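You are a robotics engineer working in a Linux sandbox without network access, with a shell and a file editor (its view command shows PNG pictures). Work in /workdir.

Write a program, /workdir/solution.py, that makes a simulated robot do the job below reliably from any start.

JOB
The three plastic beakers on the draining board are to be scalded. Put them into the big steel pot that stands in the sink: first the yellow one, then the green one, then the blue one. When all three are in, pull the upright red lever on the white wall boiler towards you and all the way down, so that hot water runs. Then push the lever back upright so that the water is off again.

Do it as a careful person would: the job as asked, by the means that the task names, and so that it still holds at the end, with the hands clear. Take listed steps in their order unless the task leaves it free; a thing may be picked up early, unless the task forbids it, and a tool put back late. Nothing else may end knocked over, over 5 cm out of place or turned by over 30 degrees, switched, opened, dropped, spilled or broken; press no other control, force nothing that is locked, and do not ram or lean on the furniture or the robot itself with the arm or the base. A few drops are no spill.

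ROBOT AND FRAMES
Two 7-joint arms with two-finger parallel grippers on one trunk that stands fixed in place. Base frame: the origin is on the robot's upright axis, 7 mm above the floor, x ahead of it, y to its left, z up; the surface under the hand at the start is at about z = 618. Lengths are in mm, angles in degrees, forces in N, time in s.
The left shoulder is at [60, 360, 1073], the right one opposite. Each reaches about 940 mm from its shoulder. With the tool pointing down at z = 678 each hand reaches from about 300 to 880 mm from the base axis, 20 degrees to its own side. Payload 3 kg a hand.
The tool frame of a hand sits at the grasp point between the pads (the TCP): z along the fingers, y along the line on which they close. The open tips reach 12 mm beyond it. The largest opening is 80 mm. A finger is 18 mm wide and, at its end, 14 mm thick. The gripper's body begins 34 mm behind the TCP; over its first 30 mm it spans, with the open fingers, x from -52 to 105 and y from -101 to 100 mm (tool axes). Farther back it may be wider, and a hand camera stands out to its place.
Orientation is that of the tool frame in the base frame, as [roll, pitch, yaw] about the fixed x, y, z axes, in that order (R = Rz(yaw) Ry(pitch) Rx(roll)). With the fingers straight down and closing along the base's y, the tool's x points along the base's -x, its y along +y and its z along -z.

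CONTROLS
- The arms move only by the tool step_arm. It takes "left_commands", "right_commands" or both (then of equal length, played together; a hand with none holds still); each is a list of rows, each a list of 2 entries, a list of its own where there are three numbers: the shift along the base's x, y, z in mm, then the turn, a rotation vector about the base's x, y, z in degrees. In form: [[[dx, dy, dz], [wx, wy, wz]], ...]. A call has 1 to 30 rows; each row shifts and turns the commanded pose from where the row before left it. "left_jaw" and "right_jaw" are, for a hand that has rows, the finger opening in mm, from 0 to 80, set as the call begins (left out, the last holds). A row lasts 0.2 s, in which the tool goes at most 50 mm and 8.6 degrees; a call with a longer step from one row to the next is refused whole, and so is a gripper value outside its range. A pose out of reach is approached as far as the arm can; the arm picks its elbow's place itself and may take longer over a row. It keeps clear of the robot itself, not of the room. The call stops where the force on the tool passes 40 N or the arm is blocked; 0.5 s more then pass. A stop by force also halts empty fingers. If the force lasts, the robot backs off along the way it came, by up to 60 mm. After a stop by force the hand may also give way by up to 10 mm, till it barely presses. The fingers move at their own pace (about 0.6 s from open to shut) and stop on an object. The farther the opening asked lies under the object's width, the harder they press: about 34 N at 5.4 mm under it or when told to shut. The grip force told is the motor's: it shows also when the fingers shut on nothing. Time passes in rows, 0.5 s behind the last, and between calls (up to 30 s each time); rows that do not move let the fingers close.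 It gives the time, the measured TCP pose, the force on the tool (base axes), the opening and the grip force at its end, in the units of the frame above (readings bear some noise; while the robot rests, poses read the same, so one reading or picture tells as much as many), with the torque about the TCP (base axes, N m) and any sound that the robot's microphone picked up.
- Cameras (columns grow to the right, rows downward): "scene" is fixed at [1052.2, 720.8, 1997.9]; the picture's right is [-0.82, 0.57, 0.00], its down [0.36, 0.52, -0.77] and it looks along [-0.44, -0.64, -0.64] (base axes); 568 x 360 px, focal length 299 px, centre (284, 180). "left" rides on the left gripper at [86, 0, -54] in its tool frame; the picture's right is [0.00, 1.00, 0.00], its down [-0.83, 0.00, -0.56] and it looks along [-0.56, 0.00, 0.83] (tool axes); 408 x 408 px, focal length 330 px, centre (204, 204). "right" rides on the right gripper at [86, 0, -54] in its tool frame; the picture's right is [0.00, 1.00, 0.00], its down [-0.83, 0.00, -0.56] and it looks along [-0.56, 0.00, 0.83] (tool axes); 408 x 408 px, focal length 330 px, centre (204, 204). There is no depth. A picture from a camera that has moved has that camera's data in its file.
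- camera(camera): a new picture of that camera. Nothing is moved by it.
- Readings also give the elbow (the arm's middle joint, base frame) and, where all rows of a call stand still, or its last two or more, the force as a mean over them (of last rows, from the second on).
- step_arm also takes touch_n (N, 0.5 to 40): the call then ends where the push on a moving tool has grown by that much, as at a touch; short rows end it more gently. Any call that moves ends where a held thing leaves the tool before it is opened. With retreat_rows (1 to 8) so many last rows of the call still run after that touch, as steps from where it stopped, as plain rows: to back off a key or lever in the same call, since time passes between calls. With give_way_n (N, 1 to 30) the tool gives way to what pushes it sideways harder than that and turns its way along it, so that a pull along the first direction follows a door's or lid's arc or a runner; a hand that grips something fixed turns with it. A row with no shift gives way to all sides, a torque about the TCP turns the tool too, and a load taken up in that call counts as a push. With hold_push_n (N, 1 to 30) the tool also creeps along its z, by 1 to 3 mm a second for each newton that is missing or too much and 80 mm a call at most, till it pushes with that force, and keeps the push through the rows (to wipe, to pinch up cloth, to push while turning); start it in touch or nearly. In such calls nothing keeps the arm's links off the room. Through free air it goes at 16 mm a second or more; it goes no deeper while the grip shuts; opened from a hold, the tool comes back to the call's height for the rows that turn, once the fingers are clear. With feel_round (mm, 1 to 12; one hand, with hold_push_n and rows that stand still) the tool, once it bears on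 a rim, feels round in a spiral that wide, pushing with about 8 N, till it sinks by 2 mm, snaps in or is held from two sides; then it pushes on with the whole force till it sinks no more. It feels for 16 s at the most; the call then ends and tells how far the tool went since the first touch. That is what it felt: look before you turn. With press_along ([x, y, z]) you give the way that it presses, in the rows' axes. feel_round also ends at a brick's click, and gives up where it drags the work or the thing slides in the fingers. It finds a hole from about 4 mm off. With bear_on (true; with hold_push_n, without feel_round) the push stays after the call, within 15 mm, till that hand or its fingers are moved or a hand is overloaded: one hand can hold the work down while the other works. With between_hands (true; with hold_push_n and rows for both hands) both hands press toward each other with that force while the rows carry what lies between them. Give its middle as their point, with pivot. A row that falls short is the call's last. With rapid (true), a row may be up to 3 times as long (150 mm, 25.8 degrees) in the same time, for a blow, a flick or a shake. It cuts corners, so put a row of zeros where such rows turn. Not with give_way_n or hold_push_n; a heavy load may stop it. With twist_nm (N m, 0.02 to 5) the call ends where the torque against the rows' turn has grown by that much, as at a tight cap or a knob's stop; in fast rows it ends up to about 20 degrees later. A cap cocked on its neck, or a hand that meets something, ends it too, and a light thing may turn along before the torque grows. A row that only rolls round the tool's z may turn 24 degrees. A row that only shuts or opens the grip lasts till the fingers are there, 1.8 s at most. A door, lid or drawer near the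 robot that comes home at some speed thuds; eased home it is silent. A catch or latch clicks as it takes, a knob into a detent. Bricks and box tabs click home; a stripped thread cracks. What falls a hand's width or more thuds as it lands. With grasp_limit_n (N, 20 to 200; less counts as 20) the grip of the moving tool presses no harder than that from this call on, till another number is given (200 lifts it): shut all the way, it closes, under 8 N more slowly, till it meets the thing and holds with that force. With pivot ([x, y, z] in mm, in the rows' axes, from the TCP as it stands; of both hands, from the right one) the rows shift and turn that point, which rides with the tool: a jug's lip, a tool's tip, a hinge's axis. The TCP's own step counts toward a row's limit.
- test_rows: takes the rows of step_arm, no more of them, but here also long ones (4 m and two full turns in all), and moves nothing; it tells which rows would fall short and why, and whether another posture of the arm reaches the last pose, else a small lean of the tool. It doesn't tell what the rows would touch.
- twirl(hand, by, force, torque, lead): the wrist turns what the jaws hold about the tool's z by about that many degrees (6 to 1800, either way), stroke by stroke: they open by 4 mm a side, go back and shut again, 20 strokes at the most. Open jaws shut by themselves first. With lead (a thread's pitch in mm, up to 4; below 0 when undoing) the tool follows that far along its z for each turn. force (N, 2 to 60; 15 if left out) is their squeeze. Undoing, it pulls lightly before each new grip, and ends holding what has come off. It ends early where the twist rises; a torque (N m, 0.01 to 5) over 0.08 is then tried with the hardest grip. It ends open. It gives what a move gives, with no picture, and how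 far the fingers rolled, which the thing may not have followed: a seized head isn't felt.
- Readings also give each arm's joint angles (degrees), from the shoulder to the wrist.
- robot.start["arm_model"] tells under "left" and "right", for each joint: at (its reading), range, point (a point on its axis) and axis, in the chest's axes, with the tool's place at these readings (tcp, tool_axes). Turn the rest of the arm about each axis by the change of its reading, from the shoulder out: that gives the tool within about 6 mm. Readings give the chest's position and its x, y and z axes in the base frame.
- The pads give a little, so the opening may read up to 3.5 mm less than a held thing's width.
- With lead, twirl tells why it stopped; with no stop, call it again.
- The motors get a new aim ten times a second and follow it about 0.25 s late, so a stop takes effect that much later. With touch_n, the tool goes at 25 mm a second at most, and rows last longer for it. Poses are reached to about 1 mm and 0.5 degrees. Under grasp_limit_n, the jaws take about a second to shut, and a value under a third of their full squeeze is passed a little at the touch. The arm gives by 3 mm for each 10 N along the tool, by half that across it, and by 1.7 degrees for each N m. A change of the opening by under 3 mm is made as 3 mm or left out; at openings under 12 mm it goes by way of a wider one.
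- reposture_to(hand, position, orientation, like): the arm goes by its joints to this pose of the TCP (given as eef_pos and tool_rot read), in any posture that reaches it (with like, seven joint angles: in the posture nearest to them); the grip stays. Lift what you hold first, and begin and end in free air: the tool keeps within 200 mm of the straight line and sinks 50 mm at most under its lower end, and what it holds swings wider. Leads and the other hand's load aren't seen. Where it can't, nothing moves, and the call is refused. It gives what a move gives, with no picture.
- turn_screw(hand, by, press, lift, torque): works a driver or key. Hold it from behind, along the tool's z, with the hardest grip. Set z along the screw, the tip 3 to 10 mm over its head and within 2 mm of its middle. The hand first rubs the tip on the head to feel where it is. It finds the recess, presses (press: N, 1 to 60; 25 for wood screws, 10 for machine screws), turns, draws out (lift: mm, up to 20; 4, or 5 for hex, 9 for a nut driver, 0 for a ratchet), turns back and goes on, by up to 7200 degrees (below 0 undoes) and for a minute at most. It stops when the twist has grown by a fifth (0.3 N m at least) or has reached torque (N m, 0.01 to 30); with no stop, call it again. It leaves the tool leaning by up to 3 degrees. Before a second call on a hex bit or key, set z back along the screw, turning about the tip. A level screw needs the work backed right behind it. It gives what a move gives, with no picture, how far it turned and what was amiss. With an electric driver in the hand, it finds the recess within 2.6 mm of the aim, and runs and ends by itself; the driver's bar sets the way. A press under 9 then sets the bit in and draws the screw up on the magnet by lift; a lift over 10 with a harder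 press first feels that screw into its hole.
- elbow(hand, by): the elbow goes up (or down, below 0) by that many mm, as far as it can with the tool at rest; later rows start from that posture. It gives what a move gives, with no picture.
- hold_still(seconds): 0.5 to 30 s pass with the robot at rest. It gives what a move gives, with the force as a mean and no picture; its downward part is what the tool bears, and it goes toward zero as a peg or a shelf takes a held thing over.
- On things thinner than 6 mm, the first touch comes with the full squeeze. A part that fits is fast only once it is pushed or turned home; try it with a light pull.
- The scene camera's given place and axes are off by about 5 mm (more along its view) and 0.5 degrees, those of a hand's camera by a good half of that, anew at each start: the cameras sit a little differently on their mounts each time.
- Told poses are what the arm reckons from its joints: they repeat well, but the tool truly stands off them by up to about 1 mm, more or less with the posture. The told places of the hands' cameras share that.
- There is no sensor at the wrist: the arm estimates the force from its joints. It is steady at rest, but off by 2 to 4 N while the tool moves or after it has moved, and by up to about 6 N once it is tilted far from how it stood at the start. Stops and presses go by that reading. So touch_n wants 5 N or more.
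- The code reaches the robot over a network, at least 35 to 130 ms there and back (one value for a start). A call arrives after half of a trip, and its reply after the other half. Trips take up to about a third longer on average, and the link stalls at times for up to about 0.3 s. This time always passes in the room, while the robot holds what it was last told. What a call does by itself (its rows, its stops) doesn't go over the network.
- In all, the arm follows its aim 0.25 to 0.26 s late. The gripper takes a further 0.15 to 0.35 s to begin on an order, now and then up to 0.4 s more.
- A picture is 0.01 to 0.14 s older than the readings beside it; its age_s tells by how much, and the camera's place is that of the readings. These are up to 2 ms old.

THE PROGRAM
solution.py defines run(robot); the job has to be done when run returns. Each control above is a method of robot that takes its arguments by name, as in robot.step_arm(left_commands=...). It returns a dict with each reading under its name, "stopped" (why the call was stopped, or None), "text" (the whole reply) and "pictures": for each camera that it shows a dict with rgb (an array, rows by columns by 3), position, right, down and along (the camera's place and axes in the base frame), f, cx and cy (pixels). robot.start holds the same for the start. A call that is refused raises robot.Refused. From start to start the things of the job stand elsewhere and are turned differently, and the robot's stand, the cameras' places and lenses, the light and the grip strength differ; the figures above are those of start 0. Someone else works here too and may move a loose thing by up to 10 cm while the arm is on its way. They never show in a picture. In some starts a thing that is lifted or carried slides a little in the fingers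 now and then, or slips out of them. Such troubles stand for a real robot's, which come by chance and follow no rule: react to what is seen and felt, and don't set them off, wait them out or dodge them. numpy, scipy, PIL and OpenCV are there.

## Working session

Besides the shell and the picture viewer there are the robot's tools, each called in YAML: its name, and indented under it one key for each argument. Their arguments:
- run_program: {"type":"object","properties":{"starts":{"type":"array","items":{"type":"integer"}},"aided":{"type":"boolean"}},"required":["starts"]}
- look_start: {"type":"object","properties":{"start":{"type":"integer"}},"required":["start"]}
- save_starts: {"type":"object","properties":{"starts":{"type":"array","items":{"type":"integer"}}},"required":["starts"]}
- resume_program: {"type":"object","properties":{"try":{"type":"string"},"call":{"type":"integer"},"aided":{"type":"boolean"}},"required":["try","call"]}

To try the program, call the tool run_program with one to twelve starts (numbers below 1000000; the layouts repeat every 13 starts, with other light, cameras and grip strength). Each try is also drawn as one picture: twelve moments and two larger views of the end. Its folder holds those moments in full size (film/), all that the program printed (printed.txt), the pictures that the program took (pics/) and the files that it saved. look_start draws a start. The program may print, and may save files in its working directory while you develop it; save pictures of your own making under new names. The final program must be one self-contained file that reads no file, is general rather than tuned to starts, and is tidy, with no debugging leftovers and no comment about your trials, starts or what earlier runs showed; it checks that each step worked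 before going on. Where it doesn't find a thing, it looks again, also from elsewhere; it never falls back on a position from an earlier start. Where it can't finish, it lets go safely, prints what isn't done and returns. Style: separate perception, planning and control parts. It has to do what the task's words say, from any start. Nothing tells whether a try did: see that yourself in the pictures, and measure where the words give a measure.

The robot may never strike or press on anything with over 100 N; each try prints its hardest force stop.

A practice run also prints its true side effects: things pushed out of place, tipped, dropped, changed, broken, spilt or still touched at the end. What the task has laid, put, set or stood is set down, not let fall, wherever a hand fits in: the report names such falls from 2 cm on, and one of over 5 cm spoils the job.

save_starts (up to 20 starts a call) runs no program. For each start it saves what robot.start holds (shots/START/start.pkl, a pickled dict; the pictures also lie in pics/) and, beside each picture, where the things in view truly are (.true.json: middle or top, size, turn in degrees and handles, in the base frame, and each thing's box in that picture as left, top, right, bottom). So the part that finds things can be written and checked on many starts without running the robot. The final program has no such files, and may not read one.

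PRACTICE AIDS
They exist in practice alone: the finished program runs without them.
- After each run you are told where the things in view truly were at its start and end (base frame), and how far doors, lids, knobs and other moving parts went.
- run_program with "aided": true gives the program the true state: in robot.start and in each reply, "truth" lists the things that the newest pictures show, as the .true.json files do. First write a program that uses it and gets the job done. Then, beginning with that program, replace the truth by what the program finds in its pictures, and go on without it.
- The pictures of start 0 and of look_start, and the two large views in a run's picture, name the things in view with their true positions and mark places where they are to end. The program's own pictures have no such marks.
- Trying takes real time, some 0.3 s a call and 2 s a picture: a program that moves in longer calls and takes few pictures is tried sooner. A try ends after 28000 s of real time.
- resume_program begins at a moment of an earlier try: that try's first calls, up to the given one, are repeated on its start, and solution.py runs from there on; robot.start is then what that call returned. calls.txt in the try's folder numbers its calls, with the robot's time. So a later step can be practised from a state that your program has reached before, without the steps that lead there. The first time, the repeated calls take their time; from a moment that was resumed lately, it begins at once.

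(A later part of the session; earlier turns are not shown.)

```bash
cd /workdir && cat src/20_see.py
```

```text
# ======================================================================================
# Perception
# ======================================================================================

def ramp(x, zero, one):
    return np.clip((x - zero) / (one - zero), 0, 1)


def climb(score, start, spread, rounds=10, batch=160):
    """Maximise a score of many parameter rows near a start. Returns the best row and its score."""
    rng = np.random.default_rng(0)
    mean, cov = np.asarray(start, float), np.diag(np.square(spread))
    best, best_score = mean, -np.inf
    for _ in range(rounds):
        rows = np.r_[[mean, best], rng.multivariate_normal(mean, cov, batch)]
        scores = score(rows)
        elite = rows[np.argsort(-scores)[:batch // 8]]
        best, best_score = elite[0], scores.max()
        cov = 0.15 * cov + 0.85 * (elite - mean).T @ (elite - mean) / len(elite)
        mean = elite.mean(0)
    return best, best_score


class View:
    """One picture with its camera. A hand's picture also knows the tool's pose and opening."""

    def __init__(self, picture, tool=None, opening=None, mount_error=(0, 0, 0)):
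        self.rgb = np.asarray(picture["rgb"], np.float32)
        self.axes = np.array([picture["right"], picture["down"], picture["along"]], float)
        self.told_position = np.array(picture["position"], float)
        self.focal, self.centre = picture["f"], complex(picture["cx"] - 0.5, picture["cy"] - 0.5)
        self.tool, self.opening = tool, opening
        self._maps = {}
        self.set_mount_error(mount_error)

    def set_mount_error(self, error):
        """Shift the camera in its own axes, and leave the fingers out of the picture."""
        self.position = self.told_position + np.asarray(error) @ self.axes
        self.free = np.ones(self.rgb.shape[:2], np.float32)
        if self.tool is not None:
            pos, rot = self.tool
            for side in (-1, 1):
                corners = [(x, side * (self.opening / 2 + y), z) for x in (-11, 11)
                           for y, z in ((-2, 13), (16, 13), (-2, -6), (8, -30), (30, -30))]
                self.hide(pos + np.array(corners) @ rot.T)

    def hide(self, corners):
        pixels = self.project(corners)
        hull = cv2.convexHull(np.c_[pixels.real, pixels.imag].round().astype(np.int32))
        cv2.fillConvexPoly(self.free, hull, 0)

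    def project(self, points):
        """Pixels as complex numbers, column + i row."""
        local = (points - self.position) @ self.axes.T
        return self.centre + self.focal * (local[..., 0] + 1j * local[..., 1]) / np.maximum(local[..., 2], 1)

    def on_level(self, pixels, height):
        """Where the rays through the pixels meet a level plane."""
        slope = (pixels - self.centre) / self.focal
        rays = np.stack([slope.real, slope.imag, np.ones(slope.shape)], -1) @ self.axes
        return self.position + rays * (height - self.position[2]) / np.minimum(rays[..., 2:], -1e-3)

    @staticmethod
    def sample(image, pixels):
        return ndimage.map_coordinates(image, [pixels.imag, pixels.real], order=1)

    def sees(self, points):
        return self.sample(self.free, self.project(points))

    def edges(self, blur):
        """Edge strength from 0 to 1, with twice the gradient's direction as the complex angle."""
        if "edges" not in self._maps:
            light = np.log(self.rgb + 30)
            dx, dy = (ndimage.gaussian_filter(light, (1, 1, 0), order) for order in ((0, 1, 0), (1, 0, 0)))
            doubled = (dx + 1j * dy) ** 2
            self._maps["edges"] = doubled.mean(2) / (np.abs(doubled).mean(2) + 0.04 ** 2)
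        if blur not in self._maps:
            gain = np.hypot(1.7, blur) / np.hypot(1.7, 1)
            self._maps[blur] = gain * ndimage.gaussian_filter(self._maps["edges"], blur)
        return self._maps[blur]

    def colour(self, name):
        """How much each pixel has this colour, from 0 to 1."""
        if name not in self._maps:
            smooth = cv2.GaussianBlur(self.rgb, (0, 0), 0.7)
            hue, saturation, value = cv2.split(cv2.cvtColor(smooth, cv2.COLOR_RGB2HSV))
            saturation = saturation * value / (value + 2)
            purer_than_card = np.clip((57 - hue) / 25 - 0.5 * ramp(value, 190, 230), 0.2, 0.8)
            middle, width, least = {"yellow": (50, 17, purer_than_card), "green": (138, 38, 0.45),
                                    "blue": (226, 22, 0.7 - 0.25 * ramp(value, 60, 150)),
                                    "red": (357, 16, 0.45)}[name]
            off = np.abs((hue - middle + 180) % 360 - 180)
            self._maps[name] = ramp(off, width + 4, width - 2) * ramp(saturation, least - 0.1, least + 0.1)
        return self._maps[name]

    def edge_support(self, points, tangents, blur, with_fingers=False):
        """How well edges in the picture follow each of the outlines."""
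        pixels = self.project(points)
        along = self.project(points + tangents) - pixels
        agreement = -(self.sample(self.edges(blur), pixels) * np.exp(-2j * np.angle(along))).real
        return (agreement if with_fingers else agreement * self.sample(self.free, pixels)).mean(-1)

    def colour_support(self, name, points, outward, margin):
        """How well each outline has the colour just inside it and not just outside."""
        inner, outer = self.project(points - margin * outward), self.project(points + margin * outward)
        seen = self.sample(self.free, inner) * self.sample(self.free, outer)
        return (seen * (self.sample(self.colour(name), inner) - self.sample(self.colour(name), outer))).mean(-1)


def along_segments(segments, count):
    """Evenly spread points on line segments, and the segments' directions there."""
    start, end = np.asarray(segments, float).transpose(1, 0, 2)[:, :, None]
    points = start + np.linspace(0.1, 0.9, count)[:, None] * (end - start)
    return points.reshape(-1, 3), np.repeat(unit(end - start), count, 1).reshape(-1, 3)


# ---- the hand cameras' true places

FINGER_EDGES = np.array([
    [(9, 14, 10.6), (9, 0, 10.5)], [(9, 14.1, 10.6), (9, 14.1, -4)], [(9, 9.2, 10.5), (9, 9.4, -4.5)],
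    [(9, 8, -4.8), (9, 0, -4.7)], [(9, 8.1, -4.8), (-9, 8.3, -4.8)], [(-9, 8.3, -4.8), (-9, 0, -4.7)],
    [(-9, 8.3, -4.8), (-9.5, 11.5, -10.3)]])


def find_mount_error(views):
    """How far a hand camera sits from its told place, from where the fingers show in its pictures."""
    outlines = []
    for view in views:
        edges = FINGER_EDGES + [0, view.opening / 2, 0]
        points, tangents = along_segments(np.r_[edges, edges * [1, -1, 1]], 7)
        pos, rot = view.tool
        outlines.append((view, pos + points @ rot.T + view.position - view.told_position, tangents @ rot.T))

    def score(errors, blur):
        support = [view.edge_support(points - (errors @ view.axes)[:, None], tangents, blur, True)
                   for view, points, tangents in outlines]
        return np.mean(support, 0) - 2e-4 * length(errors) ** 2

    grid = combinations(*[np.arange(-9, 9.1, 1)] * 3).T
    return climb(lambda errors: score(errors, 1), grid[score(grid, 2).argmax()], [0.6] * 3, 5, 80)[0]


# ---- the pot and the sink

def pot_outline(pots):
    """The inner and outer edge of the rim."""
    angles = np.arange(0, 360, 3.0)
    radii = POT_RIM + np.resize([-2.3, 2.3], len(angles))
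    return pots[..., None, :] + POT_DEPTH * UP + radii[:, None] * level(angles), level(angles + 90)


def sink_outline(origins, headings):
    straight = SINK_HALF - SINK_CORNER
    angles = np.arange(7.5, 90, 15)
    points = np.r_[[(SINK_HALF, y, 0) for y in np.linspace(-straight, straight, 20)],
                   [straight, straight, 0] + SINK_CORNER * level(angles)]
    tangents = level(np.r_[np.zeros(20), angles] + 90)
    rots = turn((headings[:, None] + [0, 90, 180, 270]).reshape(-1, 1) * UP).transpose(0, 2, 1)
    shape = (len(headings), -1, 3)
    return origins[:, None] + (points @ rots).reshape(shape), (tangents @ rots).reshape(shape)


def pot_support(views, pots, blur):
    return sum(view.edge_support(*pot_outline(pots), blur) for view in views)


def sink_support(views, rows, height, blur):
    """Support for sinks given as rows of x, y and heading."""
    outline = sink_outline(np.c_[rows[:, :2], np.full(len(rows), height)], rows[:, 2])
    return sum(view.edge_support(*outline, blur) for view in views)


def pot_candidates(views, centre, reach, count):
    """The likeliest places of the pot on the level of the centre and within reach of it."""
    xs, ys = (np.arange(-r, r + 1, 7.0) for r in reach)
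    grid = centre + combinations(xs, ys, [0]).T
    scores = np.concatenate([pot_support(views, part, 3) for part in np.array_split(grid, len(xs))])
    peaks = np.flatnonzero(scores == ndimage.maximum_filter(scores.reshape(len(xs), -1), 9).ravel())
    return grid[peaks[np.argsort(-scores[peaks])[:count]]]


def fit_pot(views, guess, spread):
    """The pot near a guess, how clear its rim is where it is in view, and how much rim is in view."""
    def score(pots, blur):
        return pot_support(views, pots, blur) - 0.002 * ((pots[:, 2] - guess[2]) / spread[2]) ** 2

    pot = climb(lambda pots: score(pots, 3), guess, spread, 6)[0]
    pot, support = climb(lambda pots: score(pots, 1), pot, np.minimum(spread, 2), 6)
    seen = sum(view.sees(pot_outline(pot)[0]).mean() for view in views)
    return pot, support / max(seen, 0.15), seen


def fit_sink(views, guess, height):
    row = np.r_[guess.origin[:2], guess.heading]
    for blur, spread in ((3, [8, 8, 2]), (2, [3, 3, 0.7])):
        row, support = climb(lambda rows, b=blur: sink_support(views, rows, height, b), row, spread, 5)
    return Sink(np.r_[row[:2], height], row[2]), support


def find_pot_and_sink(views):
    """Search all that the arms reach for the pot with the sink round it.

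    The sink's heading is only known up to a quarter turn. Returns None if they don't show.
    """
    best, best_support = None, 0.03
    centre = np.array([600, 0, WORKTOP_HEIGHT + POT_FLOOR])
    for guess in pot_candidates(views, centre, (500, 1050), 6):
        pot = fit_pot(views, guess, [5, 5, 3])[0]
        height = pot[2] - POT_FLOOR
        offsets = np.arange(-120, 121, 12.0)
        rows = combinations(offsets + pot[0], offsets + pot[1], np.arange(0, 90, 4.0)).T
        row = rows[sink_support(views, rows, height, 3).argmax()]
        sink, support = fit_sink(views, Sink(np.r_[row[:2], height], row[2]), height)
        support *= pot_support(views, pot, 1)
        if support > best_support:
            best, best_support = (pot, sink), support
    return best


def face_the_wall(views, sink):
    """Of the sink's four headings, the one with the robot in front and the beakers on the board."""
    def evidence(option):
        if option.from_base(np.zeros(3))[0] > -SINK_HALF:
            return 0
        return sum(fit_resting_beaker(views, colour, sink.origin[2], False, option.on_board)[1]
                   for colour in ORDER)

    options = [Sink(sink.origin, (sink.heading + quarter + 180) % 360 - 180) for quarter in (0, 90, 180, 270)]
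    scores = [evidence(option) for option in options]
    return options[int(np.argmax(scores))] if max(scores) > sorted(scores)[-2] + 0.25 else None


# ---- the beakers

def across(axis, toward):
    """Two unit vectors square to the axis, the first as near the given direction as may be."""
    first = unit(toward - (toward * axis).sum(-1, keepdims=True) * axis)
    return first, np.cross(axis, first)


def cone_outline(eye, foot, axis, height, foot_radius, top_radius, count=12):
    """Points, tangents and outward directions of the silhouettes of blunt cones."""
    near, side = across(axis, eye - foot)
    eye_height, eye_radius = ((eye - foot) * axis).sum(-1), ((eye - foot) * near).sum(-1)
    widening = (top_radius - foot_radius) / height
    limb = np.arccos(np.clip((foot_radius + widening * eye_height) / (eye_radius + 1e-6), -1, 1))[:, None]
    run = (np.arange(count) + 0.5) / count
    near_arc, far_arc = limb * (2 * run - 1), np.pi + (np.pi - limb) * (2 * run - 1)
    foot_arc = np.where(eye_height[:, None] > 0, near_arc, far_arc)
    top_arc = np.where(eye_height[:, None] < height, near_arc, far_arc)
    angles = np.c_[foot_arc, top_arc, limb + 0 * run, -limb + 0 * run][..., None]
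    heights = height * np.r_[0 * run, 0 * run + 1, run, run][:, None]
    radial = np.cos(angles) * near[:, None] + np.sin(angles) * side[:, None]
    points = foot[:, None] + heights * axis[:, None] + (foot_radius + widening * heights) * radial
    on_arc = (np.arange(4 * count) < 2 * count)[:, None]
    tangents = np.where(on_arc, np.cross(axis[:, None], radial), axis[:, None] + widening * radial)
    outward = unit(np.cross(tangents, points - eye))
    from_middle = points - (foot + height / 2 * axis)[:, None]
    return points, tangents, outward * np.sign((outward * from_middle).sum(-1, keepdims=True))


def beaker_outline(view, feet, axes):
    return cone_outline(view.position, feet, np.broadcast_to(axes, feet.shape),
                        BEAKER_HEIGHT, BEAKER_FOOT, BEAKER_RIM)


def beaker_support(views, colour, feet, axes, slack):
    """How well beakers fit the pictures within the slack, for the part of them that is in view."""
    support, seen = 0, 0
    angles = np.linspace(-1.3, 1.3, 12)[:, None]
    for view in views:
        points, tangents, outward = beaker_outline(view, feet, axes)
        near, side = across(axes, view.position - feet)
        radial = np.cos(angles) * near[:, None] + np.sin(angles) * side[:, None]
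        lip = (feet + BEAKER_HEIGHT * axes)[:, None] + (BEAKER_RIM - 2) * radial
        pixel = length(feet.mean(0) - view.position) / view.focal
        blur = int(np.clip(round(slack / pixel), 1, 6))
        filled = view.sample(view.colour(colour), view.project(points - 12 * outward)).mean(-1)
        in_view = view.sees(points).mean(-1)
        edges = (0.8 * view.edge_support(points, tangents, blur)
                 + 0.2 * view.edge_support(lip, np.cross(axes[:, None], radial), blur))
        contrast = view.colour_support(colour, points, outward, min(2 * pixel + 1.5 * slack, 9))
        weight = 1 if view.tool is not None else 0.3
        support += weight * (0.4 * contrast + 0.6 * edges * ramp(filled, 0, 0.6 * in_view + 1e-3))
        seen += weight * in_view
    return support / (0.9 * np.maximum(seen, 0.27) + 0.06)


def resting(rows, height, lying):
    """Feet and axes of beakers at rest on a level, from rows of their middles' x, y and heading."""
    if not lying:
        return np.c_[rows[:, :2], np.full(len(rows), height)], np.tile(UP, (len(rows), 1))
    axes = unit(level(rows[:, 2]) + UP * (BEAKER_RIM - BEAKER_FOOT) / BEAKER_HEIGHT)
    middles = np.c_[rows[:, :2], np.full(len(rows), height + (BEAKER_RIM + BEAKER_FOOT) / 2)]
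    return middles - BEAKER_HEIGHT / 2 * axes, axes


def fit_resting_beaker(views, colour, height, lying, allowed):
    """The best fit, and its support, of a beaker on one level and at allowed places."""
    rng = np.random.default_rng(0)
    middles = []
    for view in views:
        rows, columns = np.nonzero(view.colour(colour) * view.free > 0.6)
        found = view.on_level(columns + 1j * rows, height + (31 if lying else 55))
        middles.append(rng.permutation(found[allowed(found)])[:200 if lying else 700])
    middles = np.concatenate(middles)
    if not len(middles):
        return None, 0
    headings = np.arange(0, 360, 30.0) if lying else [0.0]
    rows = np.array([(x, y, heading) for x, y, _ in middles for heading in headings])

    def score(rows, slack):
        return beaker_support(views, colour, *resting(rows, height, lying), slack)

    start = rows[score(rows, 6).argmax()]
    offsets = np.arange(-40, 41, 4.0)
    rows = start + combinations(offsets, offsets, [-15, 0, 15, 165, 180, 195] if lying else [0]).T
    row = climb(lambda rows: score(rows, 2.5), rows[score(rows, 2.5).argmax()], [2, 2, 6], 3, 64)[0]
    row, support = climb(lambda rows: score(rows, 0.7), row, [1.5, 1.5, 3], 5, 64)
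    feet, axes = resting(row[None], height, lying)
    return Beaker(feet[0], axes[0]), support


BEAKER_SEEN = 0.4


def find_beaker(views, colour, sink, anywhere=False):
    """The beaker standing on the board or, if anywhere, also lying, in the sink or in the pot."""
    places = [(0, False, sink.on_board)]
    if anywhere:
        places += [(POT_FLOOR, False, sink.holds), (0, True, sink.on_board), (POT_FLOOR, True, sink.holds)]
    best, best_support = None, BEAKER_SEEN
    for height, lying, allowed in places:
        beaker, support = fit_resting_beaker(views, colour, sink.origin[2] + height, lying, allowed)
        if support - 0.04 * lying > best_support:
            best, best_support = beaker, support
    return best


def fit_held_beaker(view, colour, expected):
    """The beaker in the fingers, which may have swung and slid between the pads; None if not seen."""
    pos, rot = view.tool

    def beakers(rows):
        swing = turn(rows[:, :1] * rot[:, 1] + rows[:, 2:] * rot[:, 0])
        axes = swing @ expected.axis
        return pos + swing @ (expected.foot - pos) - rows[:, 1:2] * axes, axes

    def score(rows, slack):
        return beaker_support([view], colour, *beakers(rows), slack) - 0.002 * rows[:, 2] ** 2

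    rows = combinations(np.arange(-45, 46, 2.5), np.arange(-9, 25, 3), [0]).T
    row, support = climb(lambda rows: score(rows, 0.7), rows[score(rows, 2).argmax()], [1.5, 1.5, 1], 7, 96)
    feet, axes = beakers(row[None])
    return Beaker(feet[0], axes[0]) if support > 0.3 else None


# ---- the lever

@dataclass
class Lever:
    """The lever's pivot, the bearing toward the wall and how far it is pulled from upright."""
    pivot: np.ndarray
    heading: float
    angle: float

    def direction(self, angle):
        angle = np.radians(np.asarray(angle))[..., None]
        return np.cos(angle) * UP - np.sin(angle) * level(self.heading)

    def angle_of(self, point):
        off = point - self.pivot
        return np.degrees(np.arctan2(-off @ level(self.heading), off[2]))


def lever_outline(view, pivots, directions, heading):
    """The silhouettes of the bar and of the cap that it stands on."""
    width = level(heading + 90)
    thickness = np.cross(width, directions)
    side = across(directions, view.position - pivots)[1]
    half = (7.2 * np.abs(side @ width) + 3.2 * np.abs((side * thickness).sum(-1)) + 1)[:, None] * side
    run = np.linspace(26, LEVER_LENGTH - 3, 10)[:, None]
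    flanks = [(pivots + sign * half)[:, None] + run * directions[:, None] for sign in (1, -1)]
    top = (pivots + LEVER_LENGTH * directions)[:, None] + np.linspace(-0.6, 0.6, 10)[:, None] * half[:, None]
    bar = (np.concatenate(flanks + [top], 1), np.repeat(np.stack([directions, directions, side], 1), 10, 1),
           np.repeat(np.stack([side, -side, directions], 1), 10, 1))
    cap = cone_outline(view.position, pivots, directions, 20.0, 16.0, 16.0, 6)
    return [np.concatenate(parts, 1) for parts in zip(bar, cap)]


def fit_lever(views, guess, spread):
    """The lever with its pivot near the guess, at any angle; None if it is not seen there."""
    def score(rows, slack):
        support = 0
        for view in views:
            points, tangents, outward = lever_outline(view, rows[:, :3], guess.direction(rows[:, 3]), guess.heading)
            blur = int(np.clip(round(slack * view.focal / length(guess.pivot - view.position)), 1, 6))
            support += view.colour_support("red", points, outward, 1 + 1.2 * slack)
            support += view.edge_support(points, tangents, blur)
        return support / (2 * len(views)) - 0.005 * (length(rows[:, :3] - guess.pivot) / spread) ** 2

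    offsets = np.linspace(-2.4, 2.4, 9) * spread
    rows = np.r_[guess.pivot, 0] + combinations(offsets, offsets, offsets, np.arange(0, 61, 10)).T
    row = climb(lambda rows: score(rows, 2.5), rows[score(rows, 5).argmax()], [spread / 3] * 3 + [4], 5)[0]
    row, support = climb(lambda rows: score(rows, 0.7), row, [1, 1, 1, 1.5], 7)
    return Lever(row[:3], guess.heading, row[3]) if support > 0.35 else None
```

```bash
cd /workdir && cat src/30_arm.py
```

```text
# ======================================================================================
# Planning: the arm and the room
# ======================================================================================

def hand_balls():
    """Balls (x, y, z, radius) that fill the hand without its fingers, in the tool frame."""
    balls = [(x, y, z, 7) for x in (-12.5, 12.5) for y in (-94.5, 94.5) for z in (-41, -60, -79, -97)]
    balls += [(0, y, z, 20) for y in (-75, -45, -15, 15, 45, 75) for z in (-54, -88)]
    balls += [(-38, 0, -56, 21), (-38, 0, -70, 21)]                       # the box on its back
    balls += [(91, 0, -64, 18), (68, 0, -76, 8), (48, 0, -85, 8)]         # the camera and its stalk
    balls += [(0, 0, -128, 46), (0, 0, -165, 45), (0, 0, -205, 46), (0, 0, -250, 47)]
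    balls += [(-8, y, -128, 24) for y in (-72, -45, 45, 72)]              # the flange's grip and lead
    return np.array(balls, float)


def finger_balls(opening):
    """Balls that fill both fingers at this opening, in the tool frame."""
    finger = [(-3, 7, 5, 7.5), (3, 7, 5, 7.5), (0, 10, -8, 10), (0, 16, -24, 11)]
    return np.array([(x, side * (opening / 2 + y), z, r) for x, y, z, r in finger for side in (-1, 1)])


def beaker_balls(beaker):
    """Balls that fill one beaker or many."""
    heights, radii = np.array([28.0, 55.0, 85.0]), np.array([28.0, 31.5, 35.0])
    centres = beaker.foot[..., None, :] + heights[:, None] * beaker.axis[..., None, :]
    return np.concatenate([centres, np.broadcast_to(radii[:, None], centres[..., :1].shape)], -1)


HAND_BALLS = hand_balls()
STRAIGHT_ELBOW = np.radians(29)


def place_balls(balls, pos, rot):
    """Centres of tool-frame balls for one or many tool poses."""
    return pos[..., None, :] + balls[..., :3] @ np.swapaxes(rot, -1, -2)


class Arm:
    """Kinematics and bulk of one arm. Every method takes many postures at once."""

    def __init__(self, reading, name):
        model = reading["arm_model"][name]
        chest, axes = np.array(reading["chest position"]), np.array(reading["chest axes"])
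        self.name = name
        self.rest = np.radians(model["at"])
        self.low, self.high = np.radians(model["range"]).T
        self.points = chest + np.array(model["point"]) @ axes
        self.axes = unit(np.array(model["axis"]) @ axes)
        self.tcp = chest + np.array(model["tcp"]) @ axes
        self.tool = Rotation.from_matrix((np.array(model["tool_axes"]) @ axes).T).as_matrix()
        self.shoulder = self.points[0]
        self._fill_links()

    def _fill_links(self):
        """Balls for the upper arm, the elbow, the forearm and the wrist, each with its last joint."""
        shoulder, knuckle, elbow, wrist = self.points[[0, 2, 3, 4]]
        fore = self.axes[4] * np.sign(self.axes[4] @ (wrist - elbow))
        side = self.axes[5]
        balls = [(2, shoulder + s * (knuckle - shoulder), 62) for s in (0, 0.4, 0.75)]
        balls += [(3, elbow + s * self.axes[3], 58) for s in (-55, 55)]
        balls += [(3, wrist - 315 * fore, 58)]
        balls += [(4, wrist - back * fore + out * side, radius) for back, out, radius in (
            (255, 0, 57), (200, 35, 52), (155, 85, 36), (115, 95, 33), (75, 98, 33), (40, 98, 38),
            (0, 85, 51), (0, 45, 51))]
        balls += [(5, wrist, 50)]
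        self.ball_joint = np.array([b[0] for b in balls])
        self.ball_centres = np.array([b[1] for b in balls])
        self.radii = np.r_[[b[2] for b in balls], HAND_BALLS[:, 3]]

    def _links(self, q):
        """For each joint, the turn and shift that the links behind it have made from rest."""
        rot, shift = np.eye(3), np.zeros(3)
        rots, shifts = [], []
        for axis, point, angle in zip(self.axes, self.points, (q - self.rest).T):
            cross = np.cross(np.eye(3), axis)
            angle = np.asarray(angle)[..., None, None]
            joint = np.eye(3) + np.sin(angle) * cross + (1 - np.cos(angle)) * (cross @ cross)
            shift = shift + apply(rot, point - joint @ point)
            rot = rot @ joint
            rots.append(rot)
            shifts.append(shift)
        return np.stack(rots, -3), np.stack(shifts, -2)

    def pose(self, q):
        rots, shifts = self._links(q)
        return rots[..., 6, :, :] @ self.tcp + shifts[..., 6, :], rots[..., 6, :, :] @ self.tool

    def balls(self, q):
        """Centres of the balls whose sizes are self.radii."""
        rots, shifts = self._links(q)
        links = apply(rots[..., self.ball_joint, :, :], self.ball_centres) + shifts[..., self.ball_joint, :]
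        return np.concatenate([links, place_balls(HAND_BALLS, *self.pose(q))], -2)

    def keep_out(self, q):
        """A few generous balls round the arm in one posture."""
        big = self.radii > 40
        hand = place_balls(np.array([[20.0, -55, -50], [20, 55, -50]]), *self.pose(q))
        return np.r_[np.c_[self.balls(q)[big], self.radii[big] + 30], np.c_[hand, [115, 115]]]

    def step(self, q, pos, rot, wish=None):
        """The least joint motion toward the poses, as the robot takes it, and the miss before it."""
        rots, shifts = self._links(q)
        tcp = rots[:, 6] @ self.tcp + shifts[:, 6]
        axes = apply(rots, self.axes)
        levers = (tcp[:, None] - apply(rots, self.points) - shifts) / 1000
        jacobian_t = np.concatenate([np.cross(axes, levers), axes], -1)
        jacobian = np.swapaxes(jacobian_t, 1, 2)
        error = np.c_[(pos - tcp) / 1000, np.radians(turn_between(rots[:, 6] @ self.tool, rot))]
        wish = np.zeros_like(q) if wish is None else wish
        damping = (2e-5 + 0.05 * length(error) ** 2)[:, None, None] * np.eye(6)
        weights = np.linalg.solve(jacobian @ jacobian_t + damping, (error - apply(jacobian, wish))[..., None])
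        return wish + (jacobian_t @ weights)[..., 0], length(error * [1000, 1000, 1000, 200, 200, 200])

    def solve(self, pos, rot):
        """Elbow-up postures for the poses, and their shortfall: 0 if in reach with travel to spare."""
        q = np.tile(self.rest, (len(pos), 1))
        q[:, 0] = np.radians(bearing(pos - self.shoulder)) * np.sign(self.axes[0, 2])
        q[:, 1:] = np.radians([15, 0, 100, 0, 55, 0])
        relative = np.swapaxes(self.pose(q)[1], 1, 2) @ rot
        spin = np.arctan2(relative[:, 1, 0] - relative[:, 0, 1], relative[:, 0, 0] + relative[:, 1, 1])
        q[:, 6] = spin * np.sign(self.axes[6] @ self.tool[:, 2])
        middle = (self.low[6] + self.high[6]) / 2
        miss, busy = np.zeros(len(q)), np.arange(len(q))
        for _ in range(24):
            q[:, 6] = (q[:, 6] - middle + np.pi) % (2 * np.pi) + middle - np.pi
            wish = -0.8 * q[busy] * (np.arange(7) == 2)
            change, miss[busy] = self.step(q[busy], pos[busy], rot[busy], wish)
            q[busy] += change
            q[:, 3] = np.maximum(q[:, 3], STRAIGHT_ELBOW)
            busy = busy[np.abs(change).max(1) > 2e-3]
            if not len(busy):
                break
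        return q, np.maximum(miss - 1, 0) + np.maximum(5 - self.spare_travel(q), 0)

    def spare_travel(self, q):
        """Degrees to the nearest joint limit or to the stretched elbow."""
        limits = np.minimum(q - self.low, self.high - q).min(-1)
        return np.degrees(np.minimum(limits, q[..., 3] - STRAIGHT_ELBOW))


def outside(*gaps):
    """Signed distance from a solid, given the signed distances from its bounding faces."""
    gaps = np.stack(np.broadcast_arrays(*gaps), -1)
    return length(np.maximum(gaps, 0)) + np.minimum(gaps.max(-1), 0)


@dataclass
class Room:
    """What the arms have to keep clear of. The pot is given by the middle of its floor."""
    sink: Sink
    pot: np.ndarray = None
    beakers: dict = field(default_factory=dict)
    other_arm: np.ndarray = field(default_factory=lambda: np.zeros((0, 4)))
    mind_tap: bool = True

    def without(self, colour):
        return replace(self, beakers={c: b for c, b in self.beakers.items() if c != colour})

    def in_pot(self, beaker):
        off = beaker.middle - self.pot
        return length(off[:2]) < POT_INNER and off[2] < POT_DEPTH

    def pot_distance(self, points):
        off = points - self.pot
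        radius, over = length(off[..., :2]), off[..., 2] - POT_DEPTH
        wall = outside(np.abs(radius - POT_RIM) - (POT_RIM - POT_INNER), over)
        handles = outside(np.maximum(POT_RIM - radius, radius - POT_HANDLES), over + 8)
        return np.minimum(wall, handles)

    def beaker_distance(self, points):
        nearest = np.full(points.shape[:-1], np.inf)
        for beaker in self.beakers.values():
            along = (points - beaker.foot) @ beaker.axis
            across = length(points - beaker.foot - along[..., None] * beaker.axis)
            radius = np.interp(along, [0, BEAKER_HEIGHT], [BEAKER_FOOT, BEAKER_RIM])
            nearest = np.minimum(nearest, outside(across - radius, np.maximum(-along, along - BEAKER_HEIGHT)))
        return nearest

    def fitting_distance(self, points):
        local = self.sink.from_base(points)
        beside = np.maximum(self.sink.inside_by(points) - 2, FITTING_BOXES[0, 0, 0] - local[..., 0])
        nearest = np.minimum(outside(beside, local[..., 2]), local[..., 2] + SINK_DEPTH)
        for low, high in np.r_[FITTING_BOXES, TAP_BOX] if self.mind_tap else FITTING_BOXES:
            gaps = np.maximum(low - local, local - high)
            nearest = np.minimum(nearest, length(np.maximum(gaps, 0)) + np.minimum(gaps.max(-1), 0))
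        for ball in SPOUT_BALLS:
            nearest = np.minimum(nearest, length(local - ball[:3]) - ball[3])
        return nearest

    def clearance(self, centres, radii):
        """The least gap between each set of balls and the room."""
        gaps = np.minimum(self.fitting_distance(centres), self.beaker_distance(centres))
        if self.pot is not None:
            gaps = np.minimum(gaps, self.pot_distance(centres))
        for ball in self.other_arm:
            gaps = np.minimum(gaps, length(centres - ball[:3]) - ball[3])
        return (gaps - radii).min(-1)

    def arm_clearance(self, arm, q, carried=None):
        """The least gap of the arm in each posture, with further balls that ride on the tool."""
        gaps = self.clearance(arm.balls(q), arm.radii)
        if carried is None:
            return gaps
        return np.minimum(gaps, self.clearance(place_balls(carried, *arm.pose(q)), carried[..., 3]))
```

```bash
cd /workdir && cat src/40_plan.py
```

```text
# ======================================================================================
# Planning: grips, places and paths
# ======================================================================================
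# A beaker is pinched by its wall, one finger inside and one outside. A "hold" is the
# beaker's pose in the tool frame.

GRIP_DEPTH = 11.0               # of the grasp point below the rim
PICK_OPENING, RELEASE_OPENING = 36.0, 15.0
APPROACH, LIFT = 60.0, 55.0
FINGERS_DOWN = tool_rot(0, 0)


def pinch_hold(side, pitch):
    """The holds with the beaker to one side of the fingers and the hand pitched against its axis."""
    side, pitch = np.broadcast_arrays(np.asarray(side, float), pitch)
    height = BEAKER_HEIGHT - GRIP_DEPTH
    wall = BEAKER_RIM - 3 - GRIP_DEPTH * np.tan(np.radians(BEAKER_WALL_SLOPE))
    to_tool = np.swapaxes(turn(side[..., None] * [-BEAKER_WALL_SLOPE, 0, 0]) @ tool_rot(0, pitch), -1, -2)
    return Beaker(-apply(to_tool, side[..., None] * [0, wall, 0] + height * UP), to_tool @ UP)


def swing_onto(first, second):
    """The smallest turns that take the first directions to the second."""
    axis = np.cross(first, second)
    return turn(unit(axis) * np.degrees(np.arctan2(length(axis), (first * second).sum(-1)))[..., None])


def holding_poses(hold, beaker, yaws):
    """Tool poses that have the beaker in this hold, turned by the yaws about its axis."""
    rot = swing_onto(UP, beaker.axis) @ turn(yaws[:, None] * UP) @ swing_onto(hold.axis @ FINGERS_DOWN.T, UP)
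    rot = rot @ FINGERS_DOWN
    return beaker.foot - apply(rot, hold.foot), rot


def tightness(gap, scale):
    """A cost that is 1 at no gap, fades with the gap and grows steadily with an overlap."""
    return np.exp(-np.maximum(gap, 0) / scale) - np.minimum(gap, 0) / scale


def posture_cost(arm, q, shortfall):
    return tightness(arm.spare_travel(q) - 5, 5) + np.where(shortfall > 0, 20 + shortfall, 0)


@dataclass
class Stance:
    """A tool pose with the posture that reaches it."""
    pos: np.ndarray
    rot: np.ndarray
    q: np.ndarray
    cost: float = 0.0


def stance_at(arm, pos, rot):
    return Stance(pos, rot, arm.solve(pos[None], rot[None])[0][0])


def cheapest(pos, rot, q, costs, usable):
    if not usable.any():
        return None
    best = np.where(usable, costs, np.inf).argmin()
    return Stance(pos[best], rot[best], q[best], costs[best])


def approach_offset(rot, beaker):
    """From a grip to where the fingers stand ready before the beaker's mouth."""
    return APPROACH * unit(beaker.axis - rot[..., 2])


def plan_grip(arm, room, hold, beaker, like):
    """How to take up or set down a beaker in this hold, in a posture like the given one; or None."""
    pos, rot = holding_poses(hold, beaker, np.arange(0, 360, 10.0))
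    q, shortfall = arm.solve(pos, rot)
    fingers = finger_balls(PICK_OPENING)
    gap, finger_gap = room.arm_clearance(arm, q), room.clearance(place_balls(fingers, pos, rot), fingers[:, 3])
    for offset in (approach_offset(rot, beaker), LIFT * UP):
        q_off, short = arm.solve(pos + offset, rot)
        gap, shortfall = np.minimum(gap, room.arm_clearance(arm, q_off)), shortfall + short
    costs = (4 * tightness(gap, 10) + 4 * tightness(finger_gap, 5) + 2 * posture_cost(arm, q, shortfall)
             + 0.1 * length(q - like))
    return cheapest(pos, rot, q, costs, (shortfall == 0) & (gap > 6) & (finger_gap > 2))


def plan_relay(arms, rooms, beaker, worker, next_hold):
    """Stand a beaker beside the sink, where the worker can take it as needed.

    Returns the hand, its hold and the place, or None.
    """
    sink = rooms[worker].sink
    spots = [Beaker(sink.to_base([x, SINK_HALF + y, 0])) for x, y in ((-235, 80), (-240, 135), (-165, 70), (-100, 70))]
    spots = [spot for spot in spots if rooms[worker].beaker_distance(spot.mouth) > BEAKER_RIM + 20
             and plan_grip(arms[worker], rooms[worker], next_hold, spot, arms[worker].rest)]
    best, best_cost = None, np.inf
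    for pitch, hand, side in itertools.product((0, 15, -15, 30, -30, -45, -60), HANDS, (-1, 1)):
        hold, cost = pinch_hold(side, pitch), abs(pitch) / 30
        pick = cost < best_cost and plan_grip(arms[hand], rooms[hand], hold, beaker, arms[hand].rest)
        for rank, spot in enumerate(spots if pick else []):
            put = plan_grip(arms[hand], rooms[hand], hold, spot, pick.q)
            if put and cost + pick.cost + put.cost + 0.3 * rank < best_cost:
                best, best_cost = (hand, hold, spot), cost + pick.cost + put.cost + 0.3 * rank
    return best


# ---- places in the pot, which is only a little wider than the hand

class SetDowns:
    """Ways to stand a beaker in the pot, with their costs.

    A row holds the foot's x and y from the pot's middle, the hand's yaw, the beaker's lean about
    x and y, the gap left under it, and the side and pitch of the pinch unless a hold is given.
    """
    STEPS = np.array([6, 6, 10, 2.5, 2.5, 3, 0, 4])

    def __init__(self, arm, room, rows, hold=None):
        self.rows = rows
        self.pot = room.pot
        lean, gap_below = np.c_[rows[:, 3:5], np.zeros(len(rows))], np.maximum(rows[:, 5], 0)
        holds = pinch_hold(rows[:, 6], rows[:, 7])
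        if hold is not None:
            holds.foot[:], holds.axis[:] = hold.foot, hold.axis
        self.feet = room.pot + np.c_[rows[:, :2], np.zeros(len(rows))]
        raised = gap_below + BEAKER_FOOT * np.sin(np.radians(length(lean)))
        self.pos, self.rot = holding_poses(holds, Beaker(self.feet + raised[:, None] * UP, turn(lean) @ UP), rows[:, 2])

        tool = np.r_[HAND_BALLS[HAND_BALLS[:, 2] > -70], finger_balls(RELEASE_OPENING)]
        balls = np.concatenate([np.broadcast_to(tool, (len(rows), *tool.shape)), beaker_balls(holds)], 1)
        self.centres, self.radii = place_balls(balls, self.pos, self.rot), balls[0, :, 3]

        gap = (room.pot_distance(place_balls(HAND_BALLS, self.pos, self.rot)) - HAND_BALLS[:, 3]).min(1)
        fits = gap > 0
        self.q, shortfall = np.tile(arm.rest, (len(rows), 1)), np.full(len(rows), 100.0)
        if fits.any():
            self.q[fits], shortfall[fits] = arm.solve(self.pos[fits], self.rot[fits])
            gap[fits] = np.minimum(gap[fits], room.arm_clearance(arm, self.q[fits]))
        neighbours = np.minimum((room.beaker_distance(self.centres) - self.radii).min(1),
                                room.beaker_distance(self.feet + BEAKER_HEIGHT * UP) - BEAKER_RIM)
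        self.gap = gap
        self.costs = (8 * tightness(gap, 3) + 4 * tightness(neighbours, 3) + posture_cost(arm, self.q, shortfall)
                      + 4 * tightness(POT_INNER - BEAKER_RIM - length(rows[:, :2]), 3)
                      + 0.03 * length(lean) + (length(lean) / 11) ** 4 + gap_below / 8 + (gap_below / 20) ** 4
                      + 0.1 * (rows[:, 7] / 20) ** 2 + (rows[:, 7] / 28) ** 8)

    def crowding(self, feet):
        """The cost of each set-down (columns) beside a beaker already standing at each foot (rows)."""
        off = self.centres[None] - feet[:, None, None]
        gaps = (outside(length(off[..., :2]) - BEAKER_RIM, off[..., 2] - BEAKER_HEIGHT) - self.radii).min(-1)
        return 4 * tightness(np.minimum(gaps, length(self.feet[None] - feet[:, None]) - 2 * BEAKER_RIM), 3)


def explore_set_downs(arm, room, hold=None):
    """The best way found to each patch of the pot's floor."""
    rng = np.random.default_rng(0)
    rows = rng.uniform(-1, 1, (12000, 8)) * [70, 70, 180, 0, 0, 0, 1, 28]
    rows[:, 6] = np.sign(rows[:, 6])
    costs = SetDowns(arm, room, rows, hold).costs
    for generation in range(14):
        order = np.argsort(costs)
        keep = order[np.unique(np.round(rows[order, :2] / 9) @ [1, 100], return_index=True)[1]]
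        keep = keep[np.argsort(costs[keep])[:220]]
        rows, costs = rows[keep], costs[keep]
        if generation < 13:
            parents = rows[(len(rows) * rng.random(1100) ** 1.5).astype(int)]
            changes = rng.normal(size=parents.shape) * (rng.random(parents.shape) < 0.6)
            children = parents + changes * SetDowns.STEPS
            children[:, :2] += np.radians((children - parents)[:, [4, 3]]) * [-BEAKER_HEIGHT, BEAKER_HEIGHT]
            rows, costs = np.r_[rows, children], np.r_[costs, SetDowns(arm, room, children, hold).costs]
    return SetDowns(arm, room, rows, hold)


def sequence_costs(arm, room, plans, hold=None):
    """The costs of plans that each list one set-down for every beaker still to go in."""
    steps = [SetDowns(arm, room, plans[:, i], hold if i == 0 else None) for i in range(plans.shape[1])]
    return sum(step.costs for step in steps) + sum(
        np.diagonal(later.crowding(earlier.feet)) for earlier, later in itertools.combinations(steps, 2))


def polish_set_downs(arm, room, plan, hold=None, rounds=8):
    """A plan near the given one that suits the room and the hold best, and its cost."""
    def score(rows):
        return -sequence_costs(arm, room, rows.reshape(len(rows), *plan.shape), hold)

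    row, merit = climb(score, plan.ravel(), np.tile(SetDowns.STEPS / 5, len(plan)), rounds, 120)
    return row.reshape(plan.shape), -merit


def plan_set_downs(arm, room, count, hold=None):
    """Set-downs for one to three beakers that leave room for each other, and their cost."""
    later = explore_set_downs(arm, room) if count > 1 or hold is None else None
    first = later if hold is None else explore_set_downs(arm, room, hold)
    total = first.costs
    if count > 1:
        after_first = later.crowding(first.feet) + later.costs
        total = total[:, None] + after_first
    if count > 2:
        total = total[:, :, None] + after_first[:, None, :] + later.crowding(later.feet)
    chosen = np.unravel_index(total.argmin(), total.shape)
    plan = np.array([first.rows[chosen[0]]] + [later.rows[i] for i in chosen[1:]])
    return polish_set_downs(arm, room, plan, hold)


PULL_OPENING, PULL_RUN_UP = 60.0, 14.0


def plan_pot_pull(arm, room, direction, distance):
    """Where to dip the open fingers into the pot to draw it along by its wall; or None."""
    tilts, spins = combinations(np.arange(-25, 26, 5.0), [0, 180])
    rot = tool_rot(bearing(-direction), tilts, spins)
    fingers = finger_balls(PULL_OPENING)
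    pos = np.tile(room.pot + (POT_DEPTH - 8) * UP + 60 * direction, (len(rot), 1))
    for _ in range(4):
        pos += (room.pot_distance(place_balls(fingers, pos, rot)) - fingers[:, 3]).min(1)[:, None] * direction
    q_end, short_end = arm.solve(pos + distance * direction, rot)
    pos = pos - PULL_RUN_UP * direction
    q, shortfall = arm.solve(pos, rot)
    gap = np.minimum(room.arm_clearance(arm, q),
                     replace(room, pot=room.pot + distance * direction).arm_clearance(arm, q_end))
    costs = 4 * tightness(gap, 8) + posture_cost(arm, q, shortfall) + np.abs(tilts) / 30
    return cheapest(pos, rot, q, costs, (shortfall + short_end == 0) & (gap > 9))


def pot_pull_options(arm, room, distance):
    """The directions toward the arm in which the pot can be drawn, each with its stance."""
    for swerve in (0, 20, -20, 40, -40):
        direction = level(bearing(arm.shoulder - room.pot) + swerve)
        has_room = room.sink.inside_by(room.pot + distance * direction) > POT_HANDLES + 5
        stance = has_room and plan_pot_pull(arm, room, direction, distance)
        if stance:
            yield direction, stance


# ---- the lever

LEVER_OPENING, LEVER_APPROACH = 50.0, 70.0


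def plan_lever_grip(arm, room, lever):
    """A pinch from both sides that can follow the lever all its way without turning; or None."""
    tilts, spins = combinations(np.arange(55, 106, 5.0), [0, 180])
    rot = tool_rot(lever.heading, tilts, spins)
    pos = np.tile(lever.pivot + LEVER_GRIP * lever.direction(lever.angle), (len(rot), 1))
    others = [pos - LEVER_APPROACH * rot[:, :, 2]]
    others += [0 * pos + lever.pivot + LEVER_GRIP * lever.direction(angle) for angle in (-5, LEVER_TRAVEL + 5)]
    room = replace(room, mind_tap=False)
    costs, usable = np.abs(tilts - 75) / 40 + spins / 200, np.ones(len(rot), bool)
    for place in others + [pos]:
        q, shortfall = arm.solve(place, rot)
        gap = room.arm_clearance(arm, q)
        costs += posture_cost(arm, q, shortfall) + tightness(gap, 15) + 0.1 * tightness(np.abs(q[:, 5]), 0.2)
        usable &= (shortfall == 0) & (gap > 12)
    return cheapest(pos, rot, q, costs, usable)


# ---- looking, resting and getting there

def plan_views(arm, room, like, target, distances, slopes, headings):
    """Stances that aim the camera at the target, the best first. Earlier choices are preferred."""
    ranks = combinations(range(len(distances)), range(len(slopes)), range(len(headings))).sum(0)
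    distance, slope, heading = combinations(distances, slopes, headings)
    rot = tool_rot(heading, 90 - slope - CAMERA_SLANT)
    pos = target - distance[:, None] * tool_rot(heading, 90 - slope)[:, :, 2] - rot @ CAMERA_IN_TOOL
    q, shortfall = arm.solve(pos, rot)
    gap = room.arm_clearance(arm, q, finger_balls(80))
    costs = 0.2 * ranks + posture_cost(arm, q, shortfall) + 2 * tightness(gap, 20) + 0.1 * length(q - like)
    return [Stance(pos[i], rot[i], q[i], costs[i]) for i in np.argsort(costs) if shortfall[i] == 0 and gap[i] > 30]


def plan_rest(arm, room):
    """A stance drawn back toward the arm's own shoulder, clear of the room and of the other arm."""
    outward = np.sign(arm.shoulder[1]) * np.arange(20, -41, -10.0)
    pos, rot = arm.shoulder + 340 * level(outward) + 230 * UP, tool_rot(outward, 0)
    q = arm.solve(pos, rot)[0]
    costs = 10 * tightness(room.arm_clearance(arm, q), 30) + 0.1 * np.arange(len(q))
    return cheapest(pos, rot, q, costs, np.ones(len(q), bool))


def plan_path(arm, room, q, start_pos, goal, carried, floor=-np.inf):
    """Tool poses on a clear way to the goal, with the tool above the floor; or None.

    Each candidate is played through as the robot would follow it, elbow and all.
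    """
    count = int(np.clip(max(length(goal.pos - start_pos) / 20, np.abs(goal.q - q).max() / 0.08), 6, 60))
    run = np.linspace(0, 1, count + 1)[:, None]
    curved, rots = arm.pose(q + run * (goal.q - q))
    curved += (1 - run) * (start_pos - curved[0]) + run * (goal.pos - curved[-1])
    straight = start_pos + run * (goal.pos - start_pos)
    rots[-1] = goal.rot
    bulge = np.minimum(1, 1.3 * np.sin(np.pi * run))
    detours = [up * UP - back * level(room.sink.heading) for up in (0, 50, 130, -90) for back in (0, 70, 160, -70)]
    paths = np.array([way + bulge * detour for way in (straight, curved) for detour in detours])

    postures, miss = [np.tile(q, (len(paths), 1))], np.zeros(len(paths))
    for i in range(1, count + 1):
        now = postures[-1]
        for _ in range(3):
            change, left = arm.step(now, paths[:, i], rots[i])
            now = now + change
        postures.append(now)
        miss = np.maximum(miss, left)
    postures = np.stack(postures, 1)
    jerk = np.abs(np.diff(postures, axis=1)).max((1, 2))
    spare = arm.spare_travel(postures)
    gaps = room.arm_clearance(arm, postures.reshape(-1, 7), carried).reshape(len(paths), -1)
    wanted = np.minimum(30, np.minimum(gaps[:, :1] + 0.15 * length(paths - start_pos),
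                                       np.maximum(gaps[:, -1:], 8) + 0.15 * length(paths - goal.pos)))
    lack = np.maximum(wanted - gaps, 0).max(1)
    usable = ((gaps.min(1) > min(6, gaps[0, 0] - 2)) & (miss < 2) & (jerk < 0.45)
              & (spare.min(1) > min(3, spare[0, 0] - 1)) & (paths[..., 2].min(1) > floor))
    if not usable.any():
        return None
    costs = length(np.diff(paths, axis=1)).sum(1) + 30 * lack + 300 * tightness(spare.min(1), 8)
    return paths[np.where(usable, costs, np.inf).argmin(), 1:], rots[1:]
```

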